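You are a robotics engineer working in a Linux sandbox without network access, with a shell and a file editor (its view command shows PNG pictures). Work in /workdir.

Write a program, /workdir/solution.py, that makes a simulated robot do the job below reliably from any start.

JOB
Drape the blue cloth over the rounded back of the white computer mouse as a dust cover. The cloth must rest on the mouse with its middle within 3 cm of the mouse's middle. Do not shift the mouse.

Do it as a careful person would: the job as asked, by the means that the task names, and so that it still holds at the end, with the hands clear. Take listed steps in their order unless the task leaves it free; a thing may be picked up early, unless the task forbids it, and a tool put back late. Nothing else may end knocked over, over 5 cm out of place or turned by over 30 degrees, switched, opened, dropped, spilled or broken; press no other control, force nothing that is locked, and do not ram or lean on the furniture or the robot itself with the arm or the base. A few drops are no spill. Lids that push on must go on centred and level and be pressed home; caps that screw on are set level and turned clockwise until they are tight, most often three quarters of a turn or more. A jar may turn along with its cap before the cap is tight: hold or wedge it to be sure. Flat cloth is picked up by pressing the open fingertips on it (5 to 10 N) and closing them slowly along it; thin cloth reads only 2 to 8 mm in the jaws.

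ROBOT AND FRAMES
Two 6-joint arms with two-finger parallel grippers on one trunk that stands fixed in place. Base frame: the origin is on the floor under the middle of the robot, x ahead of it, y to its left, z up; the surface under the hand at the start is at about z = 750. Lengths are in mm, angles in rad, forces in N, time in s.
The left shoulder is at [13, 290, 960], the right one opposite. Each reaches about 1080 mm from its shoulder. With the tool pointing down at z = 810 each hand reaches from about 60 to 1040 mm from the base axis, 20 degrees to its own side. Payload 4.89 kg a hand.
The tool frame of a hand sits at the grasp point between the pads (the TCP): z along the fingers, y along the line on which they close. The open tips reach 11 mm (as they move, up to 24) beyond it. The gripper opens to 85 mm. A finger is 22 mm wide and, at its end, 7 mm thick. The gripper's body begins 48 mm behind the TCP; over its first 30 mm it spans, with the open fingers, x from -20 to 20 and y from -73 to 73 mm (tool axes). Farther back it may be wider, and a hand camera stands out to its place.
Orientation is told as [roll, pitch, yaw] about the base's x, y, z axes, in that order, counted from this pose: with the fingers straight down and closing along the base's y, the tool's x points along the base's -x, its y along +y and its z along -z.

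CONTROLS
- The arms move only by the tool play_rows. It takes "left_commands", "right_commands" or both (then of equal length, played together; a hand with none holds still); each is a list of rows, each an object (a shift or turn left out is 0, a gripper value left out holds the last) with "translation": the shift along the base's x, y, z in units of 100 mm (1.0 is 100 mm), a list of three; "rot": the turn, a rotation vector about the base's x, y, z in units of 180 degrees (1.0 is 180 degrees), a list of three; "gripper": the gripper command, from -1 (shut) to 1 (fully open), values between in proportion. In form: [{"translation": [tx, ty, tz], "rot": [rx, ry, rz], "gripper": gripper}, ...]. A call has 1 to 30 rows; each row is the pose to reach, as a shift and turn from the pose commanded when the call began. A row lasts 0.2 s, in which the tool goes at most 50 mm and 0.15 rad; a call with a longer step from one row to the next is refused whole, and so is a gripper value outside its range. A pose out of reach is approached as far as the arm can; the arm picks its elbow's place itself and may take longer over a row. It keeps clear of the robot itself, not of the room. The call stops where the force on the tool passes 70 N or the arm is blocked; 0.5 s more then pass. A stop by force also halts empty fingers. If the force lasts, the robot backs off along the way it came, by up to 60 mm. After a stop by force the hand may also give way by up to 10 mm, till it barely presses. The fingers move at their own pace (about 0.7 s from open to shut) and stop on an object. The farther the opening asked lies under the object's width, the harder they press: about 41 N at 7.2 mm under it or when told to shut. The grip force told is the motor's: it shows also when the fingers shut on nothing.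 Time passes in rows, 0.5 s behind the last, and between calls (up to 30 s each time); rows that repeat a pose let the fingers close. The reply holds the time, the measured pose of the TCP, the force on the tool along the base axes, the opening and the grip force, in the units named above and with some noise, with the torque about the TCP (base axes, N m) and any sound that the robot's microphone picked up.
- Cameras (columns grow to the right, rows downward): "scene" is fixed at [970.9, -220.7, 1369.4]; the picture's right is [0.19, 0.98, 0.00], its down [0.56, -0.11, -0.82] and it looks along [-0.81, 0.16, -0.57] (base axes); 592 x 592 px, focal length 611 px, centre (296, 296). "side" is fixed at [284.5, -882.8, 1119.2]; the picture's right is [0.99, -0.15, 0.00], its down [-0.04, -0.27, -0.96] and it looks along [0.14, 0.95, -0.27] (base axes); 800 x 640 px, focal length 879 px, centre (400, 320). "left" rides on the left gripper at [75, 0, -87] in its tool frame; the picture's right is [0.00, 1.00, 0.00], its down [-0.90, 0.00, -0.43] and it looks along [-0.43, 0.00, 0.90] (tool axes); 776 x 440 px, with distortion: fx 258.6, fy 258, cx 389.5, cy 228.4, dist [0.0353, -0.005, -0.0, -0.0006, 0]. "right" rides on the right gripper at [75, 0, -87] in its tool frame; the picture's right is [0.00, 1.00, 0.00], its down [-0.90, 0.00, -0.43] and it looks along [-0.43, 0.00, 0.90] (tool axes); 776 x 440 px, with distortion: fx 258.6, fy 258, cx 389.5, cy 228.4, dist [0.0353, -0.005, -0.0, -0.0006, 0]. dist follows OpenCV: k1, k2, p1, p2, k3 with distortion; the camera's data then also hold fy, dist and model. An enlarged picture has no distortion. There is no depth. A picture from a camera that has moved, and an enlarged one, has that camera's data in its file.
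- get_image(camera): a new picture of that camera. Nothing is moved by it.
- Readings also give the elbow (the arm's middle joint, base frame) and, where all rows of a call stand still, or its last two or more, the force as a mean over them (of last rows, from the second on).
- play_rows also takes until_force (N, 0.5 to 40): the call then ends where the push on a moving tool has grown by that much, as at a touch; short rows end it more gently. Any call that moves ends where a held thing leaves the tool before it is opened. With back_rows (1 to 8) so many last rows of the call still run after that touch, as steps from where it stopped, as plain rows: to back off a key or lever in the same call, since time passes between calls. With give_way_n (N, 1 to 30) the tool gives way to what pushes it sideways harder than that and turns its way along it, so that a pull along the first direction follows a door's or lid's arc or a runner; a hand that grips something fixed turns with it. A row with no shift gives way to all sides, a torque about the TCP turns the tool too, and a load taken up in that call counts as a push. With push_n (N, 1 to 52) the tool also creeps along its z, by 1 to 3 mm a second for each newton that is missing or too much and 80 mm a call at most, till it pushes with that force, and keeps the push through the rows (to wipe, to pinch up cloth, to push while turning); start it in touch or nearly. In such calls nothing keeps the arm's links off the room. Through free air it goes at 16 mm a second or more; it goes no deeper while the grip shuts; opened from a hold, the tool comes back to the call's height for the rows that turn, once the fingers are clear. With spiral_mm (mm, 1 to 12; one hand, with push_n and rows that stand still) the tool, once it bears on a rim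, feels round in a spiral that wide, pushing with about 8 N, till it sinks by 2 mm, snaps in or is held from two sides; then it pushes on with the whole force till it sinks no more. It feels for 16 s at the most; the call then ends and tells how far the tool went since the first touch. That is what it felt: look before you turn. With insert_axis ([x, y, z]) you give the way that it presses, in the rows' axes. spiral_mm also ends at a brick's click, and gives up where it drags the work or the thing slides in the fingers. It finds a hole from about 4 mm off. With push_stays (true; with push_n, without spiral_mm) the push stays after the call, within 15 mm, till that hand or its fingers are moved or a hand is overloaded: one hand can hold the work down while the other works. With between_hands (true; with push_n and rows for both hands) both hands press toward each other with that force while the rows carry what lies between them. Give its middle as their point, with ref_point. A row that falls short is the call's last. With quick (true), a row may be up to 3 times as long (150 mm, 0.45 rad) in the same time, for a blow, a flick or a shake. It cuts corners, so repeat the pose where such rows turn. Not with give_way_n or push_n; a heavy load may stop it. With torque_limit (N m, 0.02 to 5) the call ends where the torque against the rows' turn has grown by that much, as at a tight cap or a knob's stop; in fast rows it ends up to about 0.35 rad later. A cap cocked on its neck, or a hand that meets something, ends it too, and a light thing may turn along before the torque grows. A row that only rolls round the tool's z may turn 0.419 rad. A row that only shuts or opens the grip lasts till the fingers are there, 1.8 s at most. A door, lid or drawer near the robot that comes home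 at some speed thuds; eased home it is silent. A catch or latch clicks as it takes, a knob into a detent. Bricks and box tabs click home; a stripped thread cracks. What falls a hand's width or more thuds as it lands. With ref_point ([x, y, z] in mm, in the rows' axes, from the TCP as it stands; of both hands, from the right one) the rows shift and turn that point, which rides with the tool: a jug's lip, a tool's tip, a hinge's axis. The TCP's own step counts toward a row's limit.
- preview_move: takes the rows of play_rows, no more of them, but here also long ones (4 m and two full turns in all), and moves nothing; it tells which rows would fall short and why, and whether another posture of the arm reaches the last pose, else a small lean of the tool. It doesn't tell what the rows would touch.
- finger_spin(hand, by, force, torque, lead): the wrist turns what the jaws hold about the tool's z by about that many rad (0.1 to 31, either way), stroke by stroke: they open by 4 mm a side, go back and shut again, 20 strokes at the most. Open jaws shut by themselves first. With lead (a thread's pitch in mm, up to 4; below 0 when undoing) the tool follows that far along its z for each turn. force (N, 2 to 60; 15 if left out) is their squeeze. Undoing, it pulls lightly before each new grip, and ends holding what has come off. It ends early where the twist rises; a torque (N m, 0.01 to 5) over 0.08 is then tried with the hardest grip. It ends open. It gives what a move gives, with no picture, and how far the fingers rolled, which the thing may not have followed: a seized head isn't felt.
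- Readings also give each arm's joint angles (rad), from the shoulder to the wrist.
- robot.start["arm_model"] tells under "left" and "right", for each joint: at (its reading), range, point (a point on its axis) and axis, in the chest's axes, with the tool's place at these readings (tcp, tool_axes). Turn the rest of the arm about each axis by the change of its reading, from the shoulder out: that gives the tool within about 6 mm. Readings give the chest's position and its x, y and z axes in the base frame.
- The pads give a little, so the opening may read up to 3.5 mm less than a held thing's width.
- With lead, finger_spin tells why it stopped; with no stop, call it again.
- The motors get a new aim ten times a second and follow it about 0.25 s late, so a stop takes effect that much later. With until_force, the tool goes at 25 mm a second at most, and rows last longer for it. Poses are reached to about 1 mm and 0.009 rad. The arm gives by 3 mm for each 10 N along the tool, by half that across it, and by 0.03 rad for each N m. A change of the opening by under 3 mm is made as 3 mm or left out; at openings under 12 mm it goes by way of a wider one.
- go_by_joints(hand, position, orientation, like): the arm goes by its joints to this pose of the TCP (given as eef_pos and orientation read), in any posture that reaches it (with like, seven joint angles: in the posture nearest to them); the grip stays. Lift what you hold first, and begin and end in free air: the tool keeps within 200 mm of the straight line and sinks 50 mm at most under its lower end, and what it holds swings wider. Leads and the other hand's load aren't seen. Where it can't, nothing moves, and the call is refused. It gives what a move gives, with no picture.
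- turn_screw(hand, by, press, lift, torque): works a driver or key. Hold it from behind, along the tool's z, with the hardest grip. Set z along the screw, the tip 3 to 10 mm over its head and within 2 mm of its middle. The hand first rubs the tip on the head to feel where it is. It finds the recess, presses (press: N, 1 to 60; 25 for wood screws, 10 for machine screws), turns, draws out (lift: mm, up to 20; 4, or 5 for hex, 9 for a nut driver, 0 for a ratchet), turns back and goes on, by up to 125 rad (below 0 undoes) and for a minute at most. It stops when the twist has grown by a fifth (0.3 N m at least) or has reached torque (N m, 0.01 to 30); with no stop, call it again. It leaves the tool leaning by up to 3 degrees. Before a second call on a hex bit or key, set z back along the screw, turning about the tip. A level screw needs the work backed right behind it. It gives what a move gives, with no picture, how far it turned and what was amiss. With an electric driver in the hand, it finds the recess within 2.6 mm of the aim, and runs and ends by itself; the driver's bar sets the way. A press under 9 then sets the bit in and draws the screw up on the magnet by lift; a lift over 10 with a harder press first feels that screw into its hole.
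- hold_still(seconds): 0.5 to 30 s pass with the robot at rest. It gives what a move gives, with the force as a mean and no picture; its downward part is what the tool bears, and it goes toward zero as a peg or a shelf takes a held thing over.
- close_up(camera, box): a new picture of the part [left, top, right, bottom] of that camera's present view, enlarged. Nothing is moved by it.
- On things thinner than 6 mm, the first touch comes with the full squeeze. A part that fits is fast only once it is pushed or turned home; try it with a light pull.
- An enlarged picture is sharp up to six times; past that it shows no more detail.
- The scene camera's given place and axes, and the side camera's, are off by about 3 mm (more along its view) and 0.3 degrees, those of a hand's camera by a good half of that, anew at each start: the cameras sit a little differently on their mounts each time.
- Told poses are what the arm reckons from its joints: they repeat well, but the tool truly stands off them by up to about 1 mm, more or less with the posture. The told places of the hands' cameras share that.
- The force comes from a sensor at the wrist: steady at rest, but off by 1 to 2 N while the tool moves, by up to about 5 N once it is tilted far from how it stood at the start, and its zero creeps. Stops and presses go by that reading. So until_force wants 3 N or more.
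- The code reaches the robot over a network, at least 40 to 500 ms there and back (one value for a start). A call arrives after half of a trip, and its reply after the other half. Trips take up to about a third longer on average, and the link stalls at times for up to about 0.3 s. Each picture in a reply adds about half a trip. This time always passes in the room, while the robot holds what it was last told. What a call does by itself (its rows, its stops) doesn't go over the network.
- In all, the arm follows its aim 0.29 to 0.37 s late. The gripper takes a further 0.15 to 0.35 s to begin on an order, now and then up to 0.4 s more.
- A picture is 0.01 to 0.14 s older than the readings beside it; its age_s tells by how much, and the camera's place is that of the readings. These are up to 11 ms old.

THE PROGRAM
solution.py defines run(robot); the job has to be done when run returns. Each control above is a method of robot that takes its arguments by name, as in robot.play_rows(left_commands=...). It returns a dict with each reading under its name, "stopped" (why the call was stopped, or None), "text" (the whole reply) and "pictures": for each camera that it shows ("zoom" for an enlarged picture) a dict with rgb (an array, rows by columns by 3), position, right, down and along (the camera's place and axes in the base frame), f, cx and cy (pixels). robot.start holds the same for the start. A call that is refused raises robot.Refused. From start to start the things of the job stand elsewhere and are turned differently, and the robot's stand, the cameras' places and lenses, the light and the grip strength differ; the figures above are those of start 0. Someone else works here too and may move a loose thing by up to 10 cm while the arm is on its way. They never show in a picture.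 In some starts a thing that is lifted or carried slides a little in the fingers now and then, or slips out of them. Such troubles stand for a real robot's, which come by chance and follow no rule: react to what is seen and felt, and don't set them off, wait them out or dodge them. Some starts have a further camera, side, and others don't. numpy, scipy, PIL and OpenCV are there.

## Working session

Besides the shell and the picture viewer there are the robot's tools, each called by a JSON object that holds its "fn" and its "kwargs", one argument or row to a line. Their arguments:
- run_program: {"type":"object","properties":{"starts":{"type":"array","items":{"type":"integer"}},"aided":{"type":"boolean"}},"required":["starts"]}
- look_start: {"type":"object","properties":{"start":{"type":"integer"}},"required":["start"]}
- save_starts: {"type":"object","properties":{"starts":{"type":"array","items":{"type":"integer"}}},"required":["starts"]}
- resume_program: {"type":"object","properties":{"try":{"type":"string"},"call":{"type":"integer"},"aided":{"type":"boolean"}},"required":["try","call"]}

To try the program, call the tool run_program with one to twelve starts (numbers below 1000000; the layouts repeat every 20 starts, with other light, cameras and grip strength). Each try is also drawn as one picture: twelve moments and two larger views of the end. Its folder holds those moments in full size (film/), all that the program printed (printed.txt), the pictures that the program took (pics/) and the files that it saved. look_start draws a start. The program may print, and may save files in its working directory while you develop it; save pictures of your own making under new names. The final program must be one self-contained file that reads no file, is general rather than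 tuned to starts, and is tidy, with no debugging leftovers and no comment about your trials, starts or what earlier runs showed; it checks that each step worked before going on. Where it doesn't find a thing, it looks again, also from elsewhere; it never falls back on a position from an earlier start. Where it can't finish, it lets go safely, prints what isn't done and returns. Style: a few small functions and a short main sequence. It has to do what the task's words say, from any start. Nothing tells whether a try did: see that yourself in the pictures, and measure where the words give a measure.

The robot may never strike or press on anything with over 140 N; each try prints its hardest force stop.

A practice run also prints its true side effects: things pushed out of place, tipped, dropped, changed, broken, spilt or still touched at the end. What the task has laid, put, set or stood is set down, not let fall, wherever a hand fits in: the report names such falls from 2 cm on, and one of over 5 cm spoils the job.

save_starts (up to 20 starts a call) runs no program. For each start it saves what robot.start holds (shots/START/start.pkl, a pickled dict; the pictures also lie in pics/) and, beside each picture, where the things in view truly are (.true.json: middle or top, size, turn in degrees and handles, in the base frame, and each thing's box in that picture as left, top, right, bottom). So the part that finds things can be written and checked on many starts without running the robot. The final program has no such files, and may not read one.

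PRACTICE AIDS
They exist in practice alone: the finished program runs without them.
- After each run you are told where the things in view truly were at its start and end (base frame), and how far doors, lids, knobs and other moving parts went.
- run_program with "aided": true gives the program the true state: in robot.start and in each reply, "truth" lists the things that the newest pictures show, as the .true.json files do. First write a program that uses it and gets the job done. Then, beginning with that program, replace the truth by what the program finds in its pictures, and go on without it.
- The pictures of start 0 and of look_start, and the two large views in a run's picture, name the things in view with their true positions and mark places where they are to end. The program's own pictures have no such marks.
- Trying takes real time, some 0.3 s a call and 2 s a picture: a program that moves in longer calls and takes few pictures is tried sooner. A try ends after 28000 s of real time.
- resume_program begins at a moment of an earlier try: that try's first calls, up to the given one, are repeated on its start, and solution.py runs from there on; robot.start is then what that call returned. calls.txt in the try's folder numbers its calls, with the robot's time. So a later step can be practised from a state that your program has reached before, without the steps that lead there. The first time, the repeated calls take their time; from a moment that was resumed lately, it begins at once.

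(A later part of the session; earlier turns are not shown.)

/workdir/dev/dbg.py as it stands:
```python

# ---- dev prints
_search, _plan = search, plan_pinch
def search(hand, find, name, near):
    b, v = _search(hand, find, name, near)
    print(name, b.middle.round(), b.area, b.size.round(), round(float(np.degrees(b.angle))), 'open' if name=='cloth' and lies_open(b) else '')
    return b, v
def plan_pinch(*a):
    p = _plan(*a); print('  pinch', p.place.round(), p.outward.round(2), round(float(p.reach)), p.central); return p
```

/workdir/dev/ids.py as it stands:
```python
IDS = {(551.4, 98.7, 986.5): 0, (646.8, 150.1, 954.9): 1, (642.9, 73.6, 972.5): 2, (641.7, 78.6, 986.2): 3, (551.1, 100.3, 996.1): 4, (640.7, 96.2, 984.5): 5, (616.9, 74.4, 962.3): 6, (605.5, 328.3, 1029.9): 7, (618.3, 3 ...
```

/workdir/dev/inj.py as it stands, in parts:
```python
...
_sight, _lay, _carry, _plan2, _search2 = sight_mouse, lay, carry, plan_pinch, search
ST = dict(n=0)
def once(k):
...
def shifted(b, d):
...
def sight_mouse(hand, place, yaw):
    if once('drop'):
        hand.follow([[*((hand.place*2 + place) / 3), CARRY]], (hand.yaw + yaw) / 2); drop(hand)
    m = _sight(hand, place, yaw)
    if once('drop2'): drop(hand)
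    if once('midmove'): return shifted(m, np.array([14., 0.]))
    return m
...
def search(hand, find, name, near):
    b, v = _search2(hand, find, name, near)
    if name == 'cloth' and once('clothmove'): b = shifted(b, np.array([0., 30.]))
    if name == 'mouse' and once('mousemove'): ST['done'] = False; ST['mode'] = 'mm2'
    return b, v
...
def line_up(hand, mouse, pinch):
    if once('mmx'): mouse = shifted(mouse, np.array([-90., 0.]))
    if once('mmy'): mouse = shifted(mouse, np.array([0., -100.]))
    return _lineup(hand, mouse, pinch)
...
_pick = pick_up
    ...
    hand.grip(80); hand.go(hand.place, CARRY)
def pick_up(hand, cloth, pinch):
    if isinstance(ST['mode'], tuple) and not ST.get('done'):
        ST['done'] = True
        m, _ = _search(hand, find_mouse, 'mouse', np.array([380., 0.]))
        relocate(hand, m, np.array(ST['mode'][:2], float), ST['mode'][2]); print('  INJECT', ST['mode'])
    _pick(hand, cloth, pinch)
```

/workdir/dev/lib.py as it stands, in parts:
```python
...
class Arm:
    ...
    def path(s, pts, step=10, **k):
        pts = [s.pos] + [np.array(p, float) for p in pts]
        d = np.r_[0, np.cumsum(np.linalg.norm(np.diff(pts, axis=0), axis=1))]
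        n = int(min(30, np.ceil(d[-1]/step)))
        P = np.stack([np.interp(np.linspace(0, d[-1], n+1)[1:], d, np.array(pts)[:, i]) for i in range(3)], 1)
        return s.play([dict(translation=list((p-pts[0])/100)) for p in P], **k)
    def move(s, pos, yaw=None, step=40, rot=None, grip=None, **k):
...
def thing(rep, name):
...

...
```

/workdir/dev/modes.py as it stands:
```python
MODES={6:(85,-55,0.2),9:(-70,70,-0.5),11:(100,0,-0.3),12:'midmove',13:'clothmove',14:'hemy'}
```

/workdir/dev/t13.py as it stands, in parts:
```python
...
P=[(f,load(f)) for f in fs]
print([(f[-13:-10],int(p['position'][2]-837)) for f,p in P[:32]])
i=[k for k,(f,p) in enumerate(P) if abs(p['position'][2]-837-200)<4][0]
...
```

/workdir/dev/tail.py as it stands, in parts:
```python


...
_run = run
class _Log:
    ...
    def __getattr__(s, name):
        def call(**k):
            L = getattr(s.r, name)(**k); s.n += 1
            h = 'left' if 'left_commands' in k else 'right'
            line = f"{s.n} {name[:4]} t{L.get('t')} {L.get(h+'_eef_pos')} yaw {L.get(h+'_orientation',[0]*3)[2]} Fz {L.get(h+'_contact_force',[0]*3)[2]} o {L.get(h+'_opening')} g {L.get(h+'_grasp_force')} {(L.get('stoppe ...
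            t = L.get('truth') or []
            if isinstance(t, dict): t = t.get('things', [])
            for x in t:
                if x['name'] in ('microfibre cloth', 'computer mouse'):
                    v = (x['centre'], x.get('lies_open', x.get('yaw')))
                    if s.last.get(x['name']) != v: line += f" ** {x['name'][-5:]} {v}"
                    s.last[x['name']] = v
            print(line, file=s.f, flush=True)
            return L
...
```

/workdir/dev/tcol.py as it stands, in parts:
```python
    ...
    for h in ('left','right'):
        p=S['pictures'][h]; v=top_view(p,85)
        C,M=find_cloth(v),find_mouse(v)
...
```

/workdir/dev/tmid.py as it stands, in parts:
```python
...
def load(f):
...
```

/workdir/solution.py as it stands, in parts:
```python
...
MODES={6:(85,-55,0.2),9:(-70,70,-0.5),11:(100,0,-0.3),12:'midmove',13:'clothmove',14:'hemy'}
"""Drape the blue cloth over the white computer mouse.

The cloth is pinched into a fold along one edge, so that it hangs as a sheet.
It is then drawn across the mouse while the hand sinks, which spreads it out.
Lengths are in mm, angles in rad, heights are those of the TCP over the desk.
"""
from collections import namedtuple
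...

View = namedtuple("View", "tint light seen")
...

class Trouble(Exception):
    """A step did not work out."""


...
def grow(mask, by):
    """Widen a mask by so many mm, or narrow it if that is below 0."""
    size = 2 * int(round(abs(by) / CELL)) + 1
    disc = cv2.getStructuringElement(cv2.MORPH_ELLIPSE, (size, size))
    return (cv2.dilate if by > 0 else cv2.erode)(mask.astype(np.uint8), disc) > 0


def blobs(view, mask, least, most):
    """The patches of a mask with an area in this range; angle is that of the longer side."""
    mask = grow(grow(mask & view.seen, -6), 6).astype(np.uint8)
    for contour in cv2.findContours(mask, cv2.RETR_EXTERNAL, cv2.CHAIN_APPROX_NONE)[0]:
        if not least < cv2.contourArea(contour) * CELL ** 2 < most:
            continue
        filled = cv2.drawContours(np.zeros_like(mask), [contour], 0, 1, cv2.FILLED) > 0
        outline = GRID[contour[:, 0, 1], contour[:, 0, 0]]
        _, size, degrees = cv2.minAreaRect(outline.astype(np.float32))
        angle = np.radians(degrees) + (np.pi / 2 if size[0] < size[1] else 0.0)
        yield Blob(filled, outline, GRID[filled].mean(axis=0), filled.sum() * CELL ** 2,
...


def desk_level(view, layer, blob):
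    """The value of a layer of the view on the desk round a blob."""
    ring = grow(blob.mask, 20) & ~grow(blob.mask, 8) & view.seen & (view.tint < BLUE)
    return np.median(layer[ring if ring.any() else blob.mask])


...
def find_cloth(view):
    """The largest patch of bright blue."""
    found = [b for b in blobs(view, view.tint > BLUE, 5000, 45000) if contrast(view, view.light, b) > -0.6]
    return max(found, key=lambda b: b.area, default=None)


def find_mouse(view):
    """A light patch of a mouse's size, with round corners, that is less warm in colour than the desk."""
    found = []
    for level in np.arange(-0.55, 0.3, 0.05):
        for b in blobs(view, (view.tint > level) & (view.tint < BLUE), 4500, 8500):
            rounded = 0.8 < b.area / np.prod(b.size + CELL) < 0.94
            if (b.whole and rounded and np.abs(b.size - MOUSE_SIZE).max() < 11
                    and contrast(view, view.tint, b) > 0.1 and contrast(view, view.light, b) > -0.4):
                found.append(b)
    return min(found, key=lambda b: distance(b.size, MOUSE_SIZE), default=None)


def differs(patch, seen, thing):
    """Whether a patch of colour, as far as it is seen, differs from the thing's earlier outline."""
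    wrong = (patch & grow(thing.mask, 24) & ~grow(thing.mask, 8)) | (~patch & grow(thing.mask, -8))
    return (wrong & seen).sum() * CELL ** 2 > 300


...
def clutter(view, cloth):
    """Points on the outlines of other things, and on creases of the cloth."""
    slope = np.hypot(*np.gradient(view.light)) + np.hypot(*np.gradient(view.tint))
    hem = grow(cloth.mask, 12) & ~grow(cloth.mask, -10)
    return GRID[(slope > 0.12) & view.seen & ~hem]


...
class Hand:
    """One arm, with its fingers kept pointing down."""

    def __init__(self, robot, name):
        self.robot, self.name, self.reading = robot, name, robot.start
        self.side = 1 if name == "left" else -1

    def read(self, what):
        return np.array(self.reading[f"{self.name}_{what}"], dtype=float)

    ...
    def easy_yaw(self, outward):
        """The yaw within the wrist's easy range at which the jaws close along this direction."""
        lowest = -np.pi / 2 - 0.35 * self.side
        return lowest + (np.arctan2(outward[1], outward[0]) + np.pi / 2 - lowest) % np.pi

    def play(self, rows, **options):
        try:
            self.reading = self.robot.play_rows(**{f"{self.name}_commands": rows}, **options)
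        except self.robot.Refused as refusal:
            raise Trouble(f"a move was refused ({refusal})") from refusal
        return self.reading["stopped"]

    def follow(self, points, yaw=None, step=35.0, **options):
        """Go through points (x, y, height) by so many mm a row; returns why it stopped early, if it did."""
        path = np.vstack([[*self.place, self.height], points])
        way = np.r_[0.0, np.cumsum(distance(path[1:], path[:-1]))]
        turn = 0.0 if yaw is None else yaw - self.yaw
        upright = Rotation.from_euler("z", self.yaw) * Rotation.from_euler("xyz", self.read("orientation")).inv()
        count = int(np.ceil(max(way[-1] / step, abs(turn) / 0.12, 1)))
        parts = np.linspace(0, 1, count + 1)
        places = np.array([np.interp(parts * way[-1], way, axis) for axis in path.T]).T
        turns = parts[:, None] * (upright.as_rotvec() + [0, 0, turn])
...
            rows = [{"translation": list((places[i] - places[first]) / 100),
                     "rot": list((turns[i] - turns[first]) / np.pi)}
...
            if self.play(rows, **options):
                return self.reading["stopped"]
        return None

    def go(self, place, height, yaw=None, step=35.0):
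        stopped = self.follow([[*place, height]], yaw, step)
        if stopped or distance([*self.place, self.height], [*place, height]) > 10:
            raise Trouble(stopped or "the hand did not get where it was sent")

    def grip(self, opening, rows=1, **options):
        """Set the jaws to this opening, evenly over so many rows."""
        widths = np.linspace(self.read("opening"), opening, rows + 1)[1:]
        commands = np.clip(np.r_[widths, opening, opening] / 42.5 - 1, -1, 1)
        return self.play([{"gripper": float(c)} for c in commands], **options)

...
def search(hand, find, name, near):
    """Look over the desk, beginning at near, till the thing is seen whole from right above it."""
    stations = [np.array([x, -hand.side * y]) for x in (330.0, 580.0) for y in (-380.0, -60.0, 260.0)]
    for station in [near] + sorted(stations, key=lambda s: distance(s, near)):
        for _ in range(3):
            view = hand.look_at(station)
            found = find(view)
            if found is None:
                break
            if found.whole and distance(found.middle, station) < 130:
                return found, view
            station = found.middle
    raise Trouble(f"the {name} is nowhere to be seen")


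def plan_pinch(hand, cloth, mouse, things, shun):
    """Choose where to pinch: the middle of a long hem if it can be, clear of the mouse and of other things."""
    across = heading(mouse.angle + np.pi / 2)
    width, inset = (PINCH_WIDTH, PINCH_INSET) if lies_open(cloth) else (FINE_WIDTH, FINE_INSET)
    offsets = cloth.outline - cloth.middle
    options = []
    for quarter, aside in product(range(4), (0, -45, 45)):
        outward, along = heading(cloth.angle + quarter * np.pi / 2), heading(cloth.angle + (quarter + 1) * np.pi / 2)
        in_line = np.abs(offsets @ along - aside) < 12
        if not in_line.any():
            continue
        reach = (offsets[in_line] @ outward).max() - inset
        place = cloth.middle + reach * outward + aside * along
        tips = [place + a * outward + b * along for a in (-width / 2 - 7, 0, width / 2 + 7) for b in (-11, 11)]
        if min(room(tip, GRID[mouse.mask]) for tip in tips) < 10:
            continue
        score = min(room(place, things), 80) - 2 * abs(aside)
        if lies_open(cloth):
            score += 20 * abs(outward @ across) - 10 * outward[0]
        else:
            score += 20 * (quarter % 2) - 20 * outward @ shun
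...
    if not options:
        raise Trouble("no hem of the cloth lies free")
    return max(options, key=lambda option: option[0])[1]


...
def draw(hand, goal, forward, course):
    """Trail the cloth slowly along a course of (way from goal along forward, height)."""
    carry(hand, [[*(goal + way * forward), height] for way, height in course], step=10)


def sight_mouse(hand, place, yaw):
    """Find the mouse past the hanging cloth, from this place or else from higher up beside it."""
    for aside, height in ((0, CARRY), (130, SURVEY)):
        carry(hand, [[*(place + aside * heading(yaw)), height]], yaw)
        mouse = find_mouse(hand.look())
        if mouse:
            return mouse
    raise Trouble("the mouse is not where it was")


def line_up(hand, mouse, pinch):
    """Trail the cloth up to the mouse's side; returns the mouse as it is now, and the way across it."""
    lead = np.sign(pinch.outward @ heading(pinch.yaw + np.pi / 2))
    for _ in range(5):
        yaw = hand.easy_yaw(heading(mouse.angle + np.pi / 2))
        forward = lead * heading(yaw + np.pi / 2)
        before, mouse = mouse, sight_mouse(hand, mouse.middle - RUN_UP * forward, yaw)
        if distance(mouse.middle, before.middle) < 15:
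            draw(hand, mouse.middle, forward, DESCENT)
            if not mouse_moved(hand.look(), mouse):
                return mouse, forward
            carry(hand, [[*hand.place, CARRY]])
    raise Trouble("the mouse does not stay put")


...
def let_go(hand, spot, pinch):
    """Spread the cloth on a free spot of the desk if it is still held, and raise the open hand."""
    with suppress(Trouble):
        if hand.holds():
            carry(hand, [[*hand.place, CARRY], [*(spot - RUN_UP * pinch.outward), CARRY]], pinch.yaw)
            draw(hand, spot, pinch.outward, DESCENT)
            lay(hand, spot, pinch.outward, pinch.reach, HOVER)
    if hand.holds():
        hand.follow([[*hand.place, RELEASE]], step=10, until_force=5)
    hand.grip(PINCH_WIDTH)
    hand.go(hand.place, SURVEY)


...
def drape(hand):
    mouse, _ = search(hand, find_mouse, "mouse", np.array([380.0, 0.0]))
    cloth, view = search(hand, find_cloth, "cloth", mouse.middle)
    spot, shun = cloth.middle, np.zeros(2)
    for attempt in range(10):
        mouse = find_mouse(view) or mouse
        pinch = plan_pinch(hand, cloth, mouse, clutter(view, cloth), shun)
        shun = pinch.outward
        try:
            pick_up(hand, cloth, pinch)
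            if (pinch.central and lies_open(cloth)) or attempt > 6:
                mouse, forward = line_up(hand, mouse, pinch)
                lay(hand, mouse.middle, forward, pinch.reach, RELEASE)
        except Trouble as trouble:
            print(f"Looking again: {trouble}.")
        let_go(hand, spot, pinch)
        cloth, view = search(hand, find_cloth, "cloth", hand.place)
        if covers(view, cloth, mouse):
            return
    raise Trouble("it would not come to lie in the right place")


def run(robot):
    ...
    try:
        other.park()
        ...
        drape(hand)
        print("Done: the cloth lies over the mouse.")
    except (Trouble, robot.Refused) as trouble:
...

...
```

View /workdir/dev/s.png

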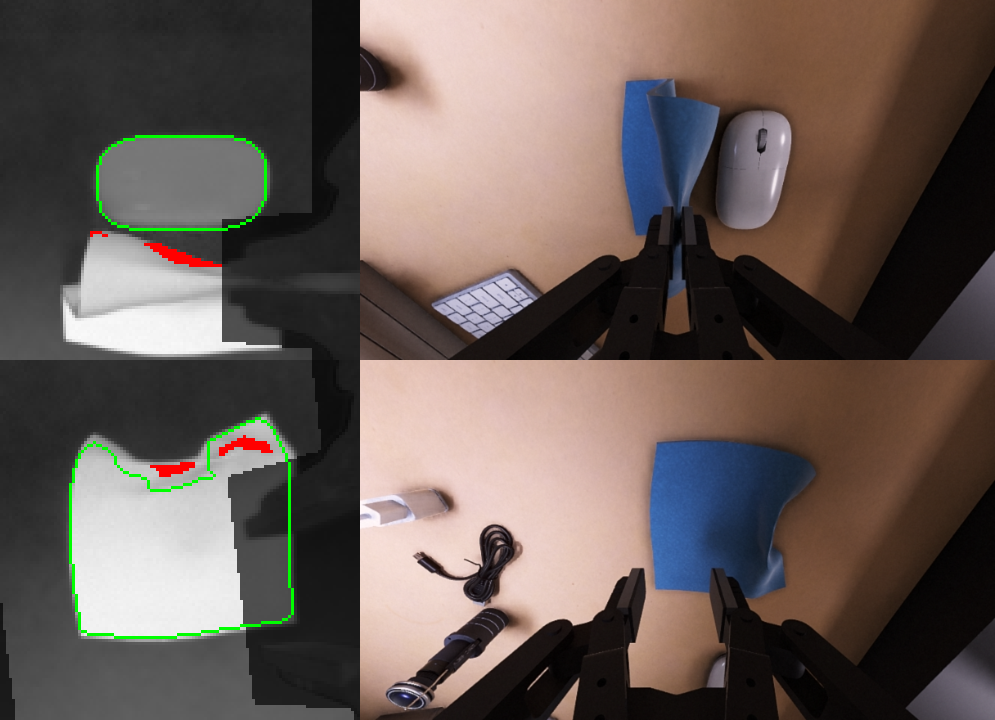

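```bash
cd /workdir; cp dev/main.py dev/main_v4.py; cat > dev/main.py <<'E'
"""Drape the blue cloth over the white computer mouse.

The cloth is pinched into a fold along one hem, so that it hangs as a sheet.
It is then drawn across the mouse while the hand sinks, which spreads it out.
Lengths are in mm and angles in rad; heights are those of the TCP over the desk.
"""
from collections import namedtuple
from contextlib import suppress
from itertools import product

import cv2
import numpy as np
from scipy.spatial.transform import Rotation

DESK = 750.0
SURVEY, CARRY, HOVER = 280.0, 200.0, 70.0
ON_DESK, ON_MOUSE = 45.0, 62.0      # heights at which the cloth is released
FLAT_PINCH = (40.0, 25.0)           # opening of the jaws, and their middle from the hem
FINE_PINCH = (26.0, 22.0)           # the same for taking only the top layer of a folded cloth
RUN_UP = 180.0                      # how far short of its goal the hanging cloth starts
DESCENT = [(-RUN_UP, CARRY), (-170.0, 165.0), (-115.0, 125.0), (-65.0, 100.0)]
TOLERANCE = 24.0                    # between the two middles: 30 less the error of sight
ATTEMPTS = 10

MOUSE_SIZE = np.array([113.0, 60.0])
BLUE = 0.45                         # the tint, log(blue / red), from which a colour counts as blue
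CELL = 2.0
GRID = np.array([100.0, -900.0]) + CELL * np.stack(np.mgrid[:450, :900], axis=-1)

View = namedtuple("View", "tint light seen")
Blob = namedtuple("Blob", "mask outline middle area size angle tint whole")
Pinch = namedtuple("Pinch", "place outward yaw width reach central")


class Trouble(Exception):
    """A step did not work out."""


def heading(angle):
    return np.array([np.cos(angle), np.sin(angle)])


def distance(a, b):
    return np.linalg.norm(np.subtract(a, b), axis=-1)


def room(place, points):
    return distance(points, place).min(initial=np.inf)


# ---------------------------------------------------------------- seeing

def top_view(picture, opening):
    """Map a hand camera's picture onto GRID, a level plane just over the desk."""
    rays = np.dstack([GRID, np.full(GRID.shape[:2], DESK + 8)]) - picture["position"]
    depth = np.maximum(rays @ picture["along"], 1.0)
    x, y = rays @ picture["right"] / depth, rays @ picture["down"] / depth
    k1, k2, p1, p2, k3 = picture.get("dist", np.zeros(5))
    r2 = np.minimum(x * x + y * y, 4.0)
    gain = 1 + r2 * (k1 + r2 * (k2 + r2 * k3))
    u = picture["cx"] + picture["f"] * (x * gain + 2 * p1 * x * y + p2 * (r2 + 2 * x * x))
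    v = picture["cy"] + picture.get("fy", picture["f"]) * (y * gain + 2 * p2 * x * y + p1 * (r2 + 2 * y * y))
    rgb = cv2.GaussianBlur(picture["rgb"].astype(np.float32), (0, 0), 0.8) + 8
    rgb = cv2.remap(rgb, u.astype(np.float32), v.astype(np.float32), cv2.INTER_LINEAR,
                    borderMode=cv2.BORDER_REPLICATE)
    fingers = (y > 0.3) | ((y > 0.07) & (np.abs(x) < 0.17 + opening / 220))
    seen = (np.abs(x) < 1.2) & (v > 0) & ~fingers
    return View(np.log(rgb[..., 2] / rgb[..., 0]), np.log(rgb.max(axis=2)), seen)


def grow(mask, by):
    """Widen a mask by so many mm, or narrow it if that is below 0."""
    size = 2 * int(round(abs(by) / CELL)) + 1
    disc = cv2.getStructuringElement(cv2.MORPH_ELLIPSE, (size, size))
    return (cv2.dilate if by > 0 else cv2.erode)(mask.astype(np.uint8), disc) > 0


def blobs(view, mask, least, most):
    """The patches of a mask with an area in this range; angle is that of the longer side."""
    mask = grow(grow(mask & view.seen, -6), 6).astype(np.uint8)
    for contour in cv2.findContours(mask, cv2.RETR_EXTERNAL, cv2.CHAIN_APPROX_NONE)[0]:
        if not least < cv2.contourArea(contour) * CELL ** 2 < most:
            continue
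        filled = cv2.drawContours(np.zeros_like(mask), [contour], 0, 1, cv2.FILLED) > 0
        outline = GRID[contour[:, 0, 1], contour[:, 0, 0]]
        _, size, degrees = cv2.minAreaRect(outline.astype(np.float32))
        angle = np.radians(degrees) + (np.pi / 2 if size[0] < size[1] else 0.0)
        yield Blob(filled, outline, GRID[filled].mean(axis=0), filled.sum() * CELL ** 2,
                   np.sort(size)[::-1], angle, np.median(view.tint[filled]), view.seen[grow(filled, 4)].all())


def desk_level(view, layer, blob):
    """The value of a layer of the view on the desk round a blob."""
    ring = grow(blob.mask, 20) & ~grow(blob.mask, 8) & view.seen & (view.tint < BLUE)
    return np.median(layer[ring if ring.any() else blob.mask])


def contrast(view, layer, blob):
    return np.median(layer[blob.mask]) - desk_level(view, layer, blob)


def find_cloth(view):
    """The largest patch of bright blue."""
    found = [b for b in blobs(view, view.tint > BLUE, 5000, 45000) if contrast(view, view.light, b) > -0.6]
    return max(found, key=lambda b: b.area, default=None)


def find_mouse(view):
    """A light patch of a mouse's size, with round corners, that is less warm in colour than the desk."""
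    found = []
    for level in np.arange(-0.55, 0.3, 0.05):
        for b in blobs(view, (view.tint > level) & (view.tint < BLUE), 4500, 8500):
            rounded = 0.8 < b.area / np.prod(b.size + CELL) < 0.94
            if (b.whole and rounded and np.abs(b.size - MOUSE_SIZE).max() < 11
                    and contrast(view, view.tint, b) > 0.1 and contrast(view, view.light, b) > -0.4):
                found.append(b)
    return min(found, key=lambda b: distance(b.size, MOUSE_SIZE), default=None)


def find_clutter(view, cloth):
    """Points on the outlines of other things, and on creases of the cloth."""
    slope = np.hypot(*np.gradient(view.light)) + np.hypot(*np.gradient(view.tint))
    hem = grow(cloth.mask, 12) & ~grow(cloth.mask, -10)
    return GRID[(slope > 0.12) & view.seen & ~hem]


def differs(patch, seen, thing):
    """Whether a patch of colour, as far as it is seen, differs from the thing's earlier outline."""
    wrong = (patch & grow(thing.mask, 24) & ~grow(thing.mask, 8)) | (~patch & grow(thing.mask, -8))
    return (wrong & seen).sum() * CELL ** 2 > 500


def cloth_moved(view, cloth):
    return differs(view.tint > BLUE, view.seen, cloth)


def mouse_moved(view, mouse):
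    """The hanging cloth is left out with a margin, as its edges may shine grey."""
    pale = view.tint > (mouse.tint + desk_level(view, view.tint, mouse)) / 2
    return differs(pale, view.seen & ~grow(view.tint > BLUE, 14), mouse)


def lies_open(cloth):
    """Whether the cloth shows as a full square."""
    return cloth.size[1] > 0.88 * cloth.size[0] and cloth.area > max(0.8 * np.prod(cloth.size), 17000)


def covers(cloth, mouse):
    return distance(cloth.middle, mouse.middle) < TOLERANCE and cloth.mask[mouse.mask].mean() > 0.9


# ---------------------------------------------------------------- moving

class Hand:
    """One arm, with its fingers kept pointing down."""

    def __init__(self, robot, name):
        self.robot, self.name, self.reading = robot, name, robot.start
        self.side = 1 if name == "left" else -1

    def read(self, what):
        return np.array(self.reading[f"{self.name}_{what}"], dtype=float)

    @property
    def place(self):
        return self.read("eef_pos")[:2]

    @property
    def height(self):
        return self.read("eef_pos")[2] - DESK

    def holds(self):
        return 2.0 < self.read("opening") < 20.0

    def easy_yaw(self, direction):
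        """The yaw within the wrist's easy range at which the jaws close along this direction."""
        lowest = -np.pi / 2 - 0.35 * self.side
        return lowest + (np.arctan2(direction[1], direction[0]) + np.pi / 2 - lowest) % np.pi

    def play(self, rows, **options):
        try:
            self.reading = self.robot.play_rows(**{f"{self.name}_commands": rows}, **options)
        except self.robot.Refused as refusal:
            raise Trouble(f"a move was refused ({refusal})") from refusal
        return self.reading["stopped"]

    def follow(self, points, yaw=None, step=35.0, **options):
        """Go through points (x, y, height) by so many mm a row; returns why it stopped early, if it did."""
        path = np.vstack([[*self.place, self.height], points])
        way = np.r_[0.0, np.cumsum(distance(path[1:], path[:-1]))]
        angles = self.read("orientation")
        upright = Rotation.from_euler("z", angles[2]) * Rotation.from_euler("xyz", angles).inv()
        turn = upright.as_rotvec() + [0.0, 0.0, 0.0 if yaw is None else yaw - angles[2]]
        count = int(np.ceil(max(way[-1] / step, np.linalg.norm(turn) / 0.12, 1)))
        places = np.array([np.interp(np.linspace(0, way[-1], count + 1), way, axis) for axis in path.T]).T
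        for first in range(0, count, 30):
            rows = [{"translation": list((places[i] - places[first]) / 100),
                     "rot": list(turn * (i - first) / count / np.pi)}
                    for i in range(first + 1, min(first + 30, count) + 1)]
            if self.play(rows, **options):
                return self.reading["stopped"]
        return None

    def go(self, place, height, yaw=None, step=35.0):
        stopped = self.follow([[*place, height]], yaw, step)
        if stopped or distance([*self.place, self.height], [*place, height]) > 10:
            raise Trouble(stopped or "the hand did not get where it was sent")

    def grip(self, opening, rows=1, **options):
        """Set the jaws to this opening, evenly over so many rows."""
        widths = np.linspace(self.read("opening"), opening, rows + 1)[1:]
        commands = np.clip(np.r_[widths, opening, opening] / 42.5 - 1, -1, 1)
        self.play([{"gripper": float(c)} for c in commands], **options)

    def look(self):
        return top_view(self.robot.get_image(camera=self.name)["pictures"][self.name], self.read("opening"))

    def park(self):
        self.go(self.place, SURVEY)
        self.go([420.0, 480.0 * self.side], SURVEY, 0.0)


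# ---------------------------------------------------------------- finding and planning

def search(hand, find, name, near):
    """Look over the desk, beginning at near, till the thing is seen whole from right above it."""
    stations = [np.array([x, -hand.side * y]) for x in (330.0, 580.0) for y in (-380.0, -80.0, 220.0)]
    for station in [near] + sorted(stations, key=lambda s: distance(s, near)):
        for _ in range(3):
            hand.go(station + [25.0, 0.0], SURVEY, 0.0)
            view = hand.look()
            found = find(view)
            if found is None:
                break
            if found.whole and distance(found.middle, station) < 130:
                return found, view
            station = found.middle
    raise Trouble(f"the {name} is nowhere to be seen")


def survey(hand, mouse):
    """The cloth, the mouse and the clutter as they lie now; a mouse under the cloth keeps its last place."""
    cloth, view = search(hand, find_cloth, "cloth", hand.place)
    bare = find_mouse(view)
    if bare is None and not (grow(cloth.mask, 20) & mouse.mask).any():
        bare, _ = search(hand, find_mouse, "mouse", mouse.middle)
    return cloth, bare or mouse, find_clutter(view, cloth)


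def plan_pinch(hand, cloth, mouse, clutter, last):
    """Choose a smooth place on a hem, clear of the mouse, and at the hem's middle if it can be.

    An open cloth is best taken by a hem that lies like the mouse's long side, and a folded one
    by a long side that faces away from the last one tried.
    """
    width, inset = FLAT_PINCH if lies_open(cloth) else FINE_PINCH
    offsets, keep_off = cloth.outline - cloth.middle, GRID[mouse.mask]
    options = []
    for quarter, aside in product(range(4), (0, -45, 45)):
        outward, along = (heading(cloth.angle + q * np.pi / 2) for q in (quarter, quarter + 1))
        edge = offsets[np.abs(offsets @ along - aside) < 12] @ outward
        if edge.size == 0:
            continue
        reach = edge.max() - inset
        place = cloth.middle + reach * outward + aside * along
        tips = [place + a * (width / 2 + 7) * outward + b * along for a in (-1, 0, 1) for b in (-11, 11)]
        if min(room(tip, keep_off) for tip in tips) < 10:
            continue
        score = min(room(place, clutter), 80) - 2 * abs(aside)
        if lies_open(cloth):
            score += 20 * abs(outward @ heading(mouse.angle + np.pi / 2)) - 10 * outward[0]
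        else:
            score += 20 * (quarter % 2) - (20 * outward @ last.outward if last else 0)
        options.append((score, Pinch(place, outward, hand.easy_yaw(outward), width, reach, aside == 0)))
    if not options:
        raise Trouble("no hem of the cloth lies free")
    return max(options, key=lambda option: option[0])[1]


# ---------------------------------------------------------------- handling the cloth

def carry(hand, points, yaw=None, step=25.0):
    """Move the cloth through these points, and check that it is still held."""
    stopped = hand.follow(points, yaw, step)
    if stopped or not hand.holds():
        raise Trouble(stopped or "the cloth is not in the jaws")


def draw(hand, goal, forward, course):
    """Trail the cloth slowly along a course of (way from goal along forward, height)."""
    carry(hand, [[*(goal + way * forward), height] for way, height in course], step=10)


def pick_up(hand, cloth, pinch, wary):
    """Pinch a fold and lift the cloth till it hangs free; if wary, first see that it is still in place."""
    hand.grip(pinch.width)
    hand.go(pinch.place, CARRY, pinch.yaw)
    hand.go(pinch.place, HOVER)
    if wary and cloth_moved(hand.look(), cloth):
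        raise Trouble("the cloth seems to have moved")
    touched = hand.follow([[*pinch.place, 10.0]], step=3, until_force=5)
    if not touched or hand.height > ON_DESK or (wary and cloth_moved(hand.look(), cloth)):
        raise Trouble("the fingers did not come down on the hem")
    hand.grip(0.0, rows=8, push_n=7)
    back = pinch.place - 45 * pinch.outward
    carry(hand, [[*(pinch.place + back) / 2, 80.0], [*back, CARRY]], step=15)


def sight_mouse(hand, place, yaw):
    """Find the mouse past the hanging cloth, from this place or else from higher up beside it."""
    for aside, height in ((0, CARRY), (130, SURVEY)):
        carry(hand, [[*(place + aside * heading(yaw)), height]], yaw)
        mouse = find_mouse(hand.look())
        if mouse:
            return mouse
    raise Trouble("the mouse is not where it was")


def line_up(hand, mouse, pinch):
    """Trail the cloth up to the mouse's side; returns the mouse as it is now, and the way across it."""
    lead = np.sign(pinch.outward @ heading(pinch.yaw + np.pi / 2))
    doubted = None
    for _ in range(6):
        yaw = hand.easy_yaw(heading(mouse.angle + np.pi / 2))
        forward = lead * heading(yaw + np.pi / 2)
        before, mouse = mouse, sight_mouse(hand, mouse.middle - RUN_UP * forward, yaw)
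        if distance(mouse.middle, before.middle) < 15:
            draw(hand, mouse.middle, forward, DESCENT)
            confirmed = doubted and distance(mouse.middle, doubted.middle) < 8
            if confirmed or not mouse_moved(hand.look(), mouse):
                return mouse, forward
            doubted = mouse
            carry(hand, [[*hand.place, CARRY]])
    raise Trouble("the mouse does not stay put")


def lay(hand, goal, forward, pinch, height):
    """Draw the cloth on till its middle lies on goal, and release it at this height."""
    draw(hand, goal, forward, [(-20.0, 80.0), (pinch.reach - 17, height)])
    hand.grip(FLAT_PINCH[0], rows=5)
    hand.go(hand.place, CARRY, step=20)


def let_go(hand, spot, pinch):
    """Spread the cloth on a free spot of the desk if it is still held, and raise the open hand."""
    with suppress(Trouble):
        if hand.holds():
            carry(hand, [[*hand.place, CARRY], [*(spot - RUN_UP * pinch.outward), CARRY]], pinch.yaw)
            draw(hand, spot, pinch.outward, DESCENT)
            lay(hand, spot, pinch.outward, pinch, ON_DESK)
    if hand.holds():
        hand.follow([[*hand.place, ON_MOUSE]], step=10, until_force=5)
    hand.grip(FLAT_PINCH[0])
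    hand.go(hand.place, SURVEY)


# ---------------------------------------------------------------- the job

def drape(hand):
    """Lay the cloth on the mouse and check it there. A folded cloth is first spread on the desk."""
    mouse, _ = search(hand, find_mouse, "mouse", np.array([380.0, 0.0]))
    cloth, mouse, clutter = survey(hand, mouse)
    spot, pinch, fresh = cloth.middle, None, True
    for attempts_left in range(ATTEMPTS, 0, -1):
        pinch = plan_pinch(hand, cloth, mouse, clutter, pinch)
        try:
            pick_up(hand, cloth, pinch, wary=fresh and lies_open(cloth))
            if (pinch.central and lies_open(cloth)) or attempts_left <= 3:
                mouse, forward = line_up(hand, mouse, pinch)
                lay(hand, mouse.middle, forward, pinch, ON_MOUSE)
        except Trouble as trouble:
            print(f"Looking again: {trouble}.")
        let_go(hand, spot, pinch)
        before = cloth
        cloth, mouse, clutter = survey(hand, mouse)
        if covers(cloth, mouse):
            return
        fresh = distance(cloth.middle, before.middle) > 5
    raise Trouble("the cloth would not come to lie in the right place")


def run(robot):
    hand = Hand(robot, "right")
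    try:
        Hand(robot, "left").park()
        hand.go(hand.place, SURVEY)
        drape(hand)
        print("Done: the cloth lies over the mouse.")
    except Trouble as trouble:
        print(f"Not done, the cloth is not draped over the mouse: {trouble}.")
E
cat > dev/tfa.py <<'E'
# false-alarm margins over all logged runs
import sys, glob
sys.path.insert(0,'dev')
import main
from main import *
from tmid_ import load
def cnt(patch, seen, thing):
    wrong = (patch & grow(thing.mask, 24) & ~grow(thing.mask, 8)) | (~patch & grow(thing.mask, -8))
    return int((wrong & seen).sum() * 4)
main.differs=cnt
roll=lambda m,dx,dy:m._replace(mask=np.roll(m.mask,(-dx//2,-dy//2),(0,1)))
SH=[(24,0),(-24,0),(0,24),(0,-24),(40,0),(-40,0),(0,40),(0,-40)]
MM,CC=[],[]
for d in sorted(sum([glob.glob(f'runs/{r}_*') for r in sys.argv[1:]],[])):
    m=c=None; prev=0
    for f in sorted(glob.glob(d+'/pics/*_right.png'))[1:]:
        p=load(f); h=p['position'][2]-837
        if h>250: c=find_cloth(top_view(p,40))
        elif h>190: m=find_mouse(top_view(p,6))
        elif 95<h<105 and m:
            v=top_view(p,6); MM.append([mouse_moved(v,m)]+[mouse_moved(v,roll(m,*s)) for s in SH])
        elif c and lies_open(c) and h<115:
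            v=top_view(p,40); CC.append([h,cloth_moved(v,c)]+[cloth_moved(v,roll(c,*s)) for s in SH])
np.set_printoptions(suppress=True,linewidth=150)
print('mouse',len(MM)); print(np.percentile(MM,[0,10,50,90,100],axis=0).round())
CC=np.array(CC)
for lo,hi in ((0,35),(35,80),(80,120)):
    k=(CC[:,0]>lo)&(CC[:,0]<=hi)
    if k.any(): print('cloth',lo,hi,k.sum()); print(np.percentile(CC[k,1:],[0,50,90,100],axis=0).round())
E
sed -n '1,2p;4,6p' dev/tmid.py | sed 's/^sys.path.*/import numpy as np/' > dev/tmid_.py; cat dev/tmid_.py; python dev/tfa.py 012 016 017
```

```text
import sys, glob, json, cv2
import numpy as np
def load(f):
    j=json.load(open(f[:-4]+'.json')); j={k:(np.array(v) if isinstance(v,list) else v) for k,v in j.items()}
    j['rgb']=cv2.imread(f)[...,::-1].copy(); return j
mouse 24
[[   0.  788. 1044. 1144.  692.  896.  704. 1916. 1464.]
 [   0. 1998. 1272. 1192.  876. 3939. 1082. 2010. 1548.]
 [   0. 2432. 1568. 1392. 1060. 4426. 1786. 2278. 1846.]
 [   0. 3064. 2559. 1459. 1465. 5011. 2814. 2430. 2340.]
 [   0. 3220. 2824. 1480. 1508. 5024. 5012. 2444. 2416.]]
cloth 0 35 23
[[   0. 1544. 1272. 1416. 1988. 3104. 1844. 3004. 2376.]
 [   0. 2048. 1908. 1908. 2300. 3336. 2464. 3752. 2428.]
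 [   4. 2382. 2431. 2154. 2376. 3693. 3079. 4061. 2496.]
 [ 200. 2476. 2548. 2184. 2608. 4228. 3984. 4240. 5156.]]
cloth 35 80 23
[[   0. 1840. 1928. 1364. 1996. 3500. 3424. 3312. 2404.]
 [   0. 2532. 2712. 1892. 2344. 3720. 4292. 4100. 2480.]
 [   4. 2876. 3048. 2191. 2416. 4173. 4684. 4441. 2626.]
 [ 124. 2964. 3216. 2208. 2884. 4608. 4836. 4824. 6012.]]
cloth 80 120 32
[[   0. 2848. 2724. 1772. 2324. 4964. 5152. 3992. 2968.]
 [   0. 3614. 3454. 2584. 2738. 5322. 5812. 4746. 3398.]
 [ 435. 4046. 3952. 2953. 3026. 5689. 5954. 5135. 3687.]
 [ 504. 4144. 4180. 3104. 3412. 6080. 7040. 5744. 7052.]]
```

```bash
cd /workdir; sed -i 's/CELL \*\* 2 > 500/CELL ** 2 > 600/' dev/main.py; python - <<'E'
s=open('dev/inj.py').read()
s=s.replace("if once('midmove'): return shifted(m, np.array([14., 0.]))","if once('midmove'): return shifted(m, np.array([30., 0.]))")
s=s.replace("    if once('mmx')","    if ST['mode'] == 'midmove' and not ST.get('done'): mouse = shifted(mouse, np.array([30., 0.]))\n    if once('mmx')")
s=s.replace("def pick_up(hand, cloth, pinch):","def pick_up(hand, cloth, pinch, wary):").replace("_pick(hand, cloth, pinch)","_pick(hand, cloth, pinch, wary)")
s=s.replace("    b, v = _search2(hand, find, name, near)","    if ST['mode'] == 'nomouse': find = lambda v: None\n    b, v = _search2(hand, find, name, near)")
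open('dev/inj.py','w').write(s)
E
echo "MODES={12:'midmove',13:'clothmove',14:'hemy',15:'hemy2',17:'nomouse'}" > dev/modes.py
cat dev/ids.py dev/modes.py dev/main.py dev/dbg.py dev/inj.py dev/tail.py > solution.py; python -c "import solution"; python -m pyflakes dev/main.py 2>&1 | head
```

```text
python3.13: No module named pyflakes
```

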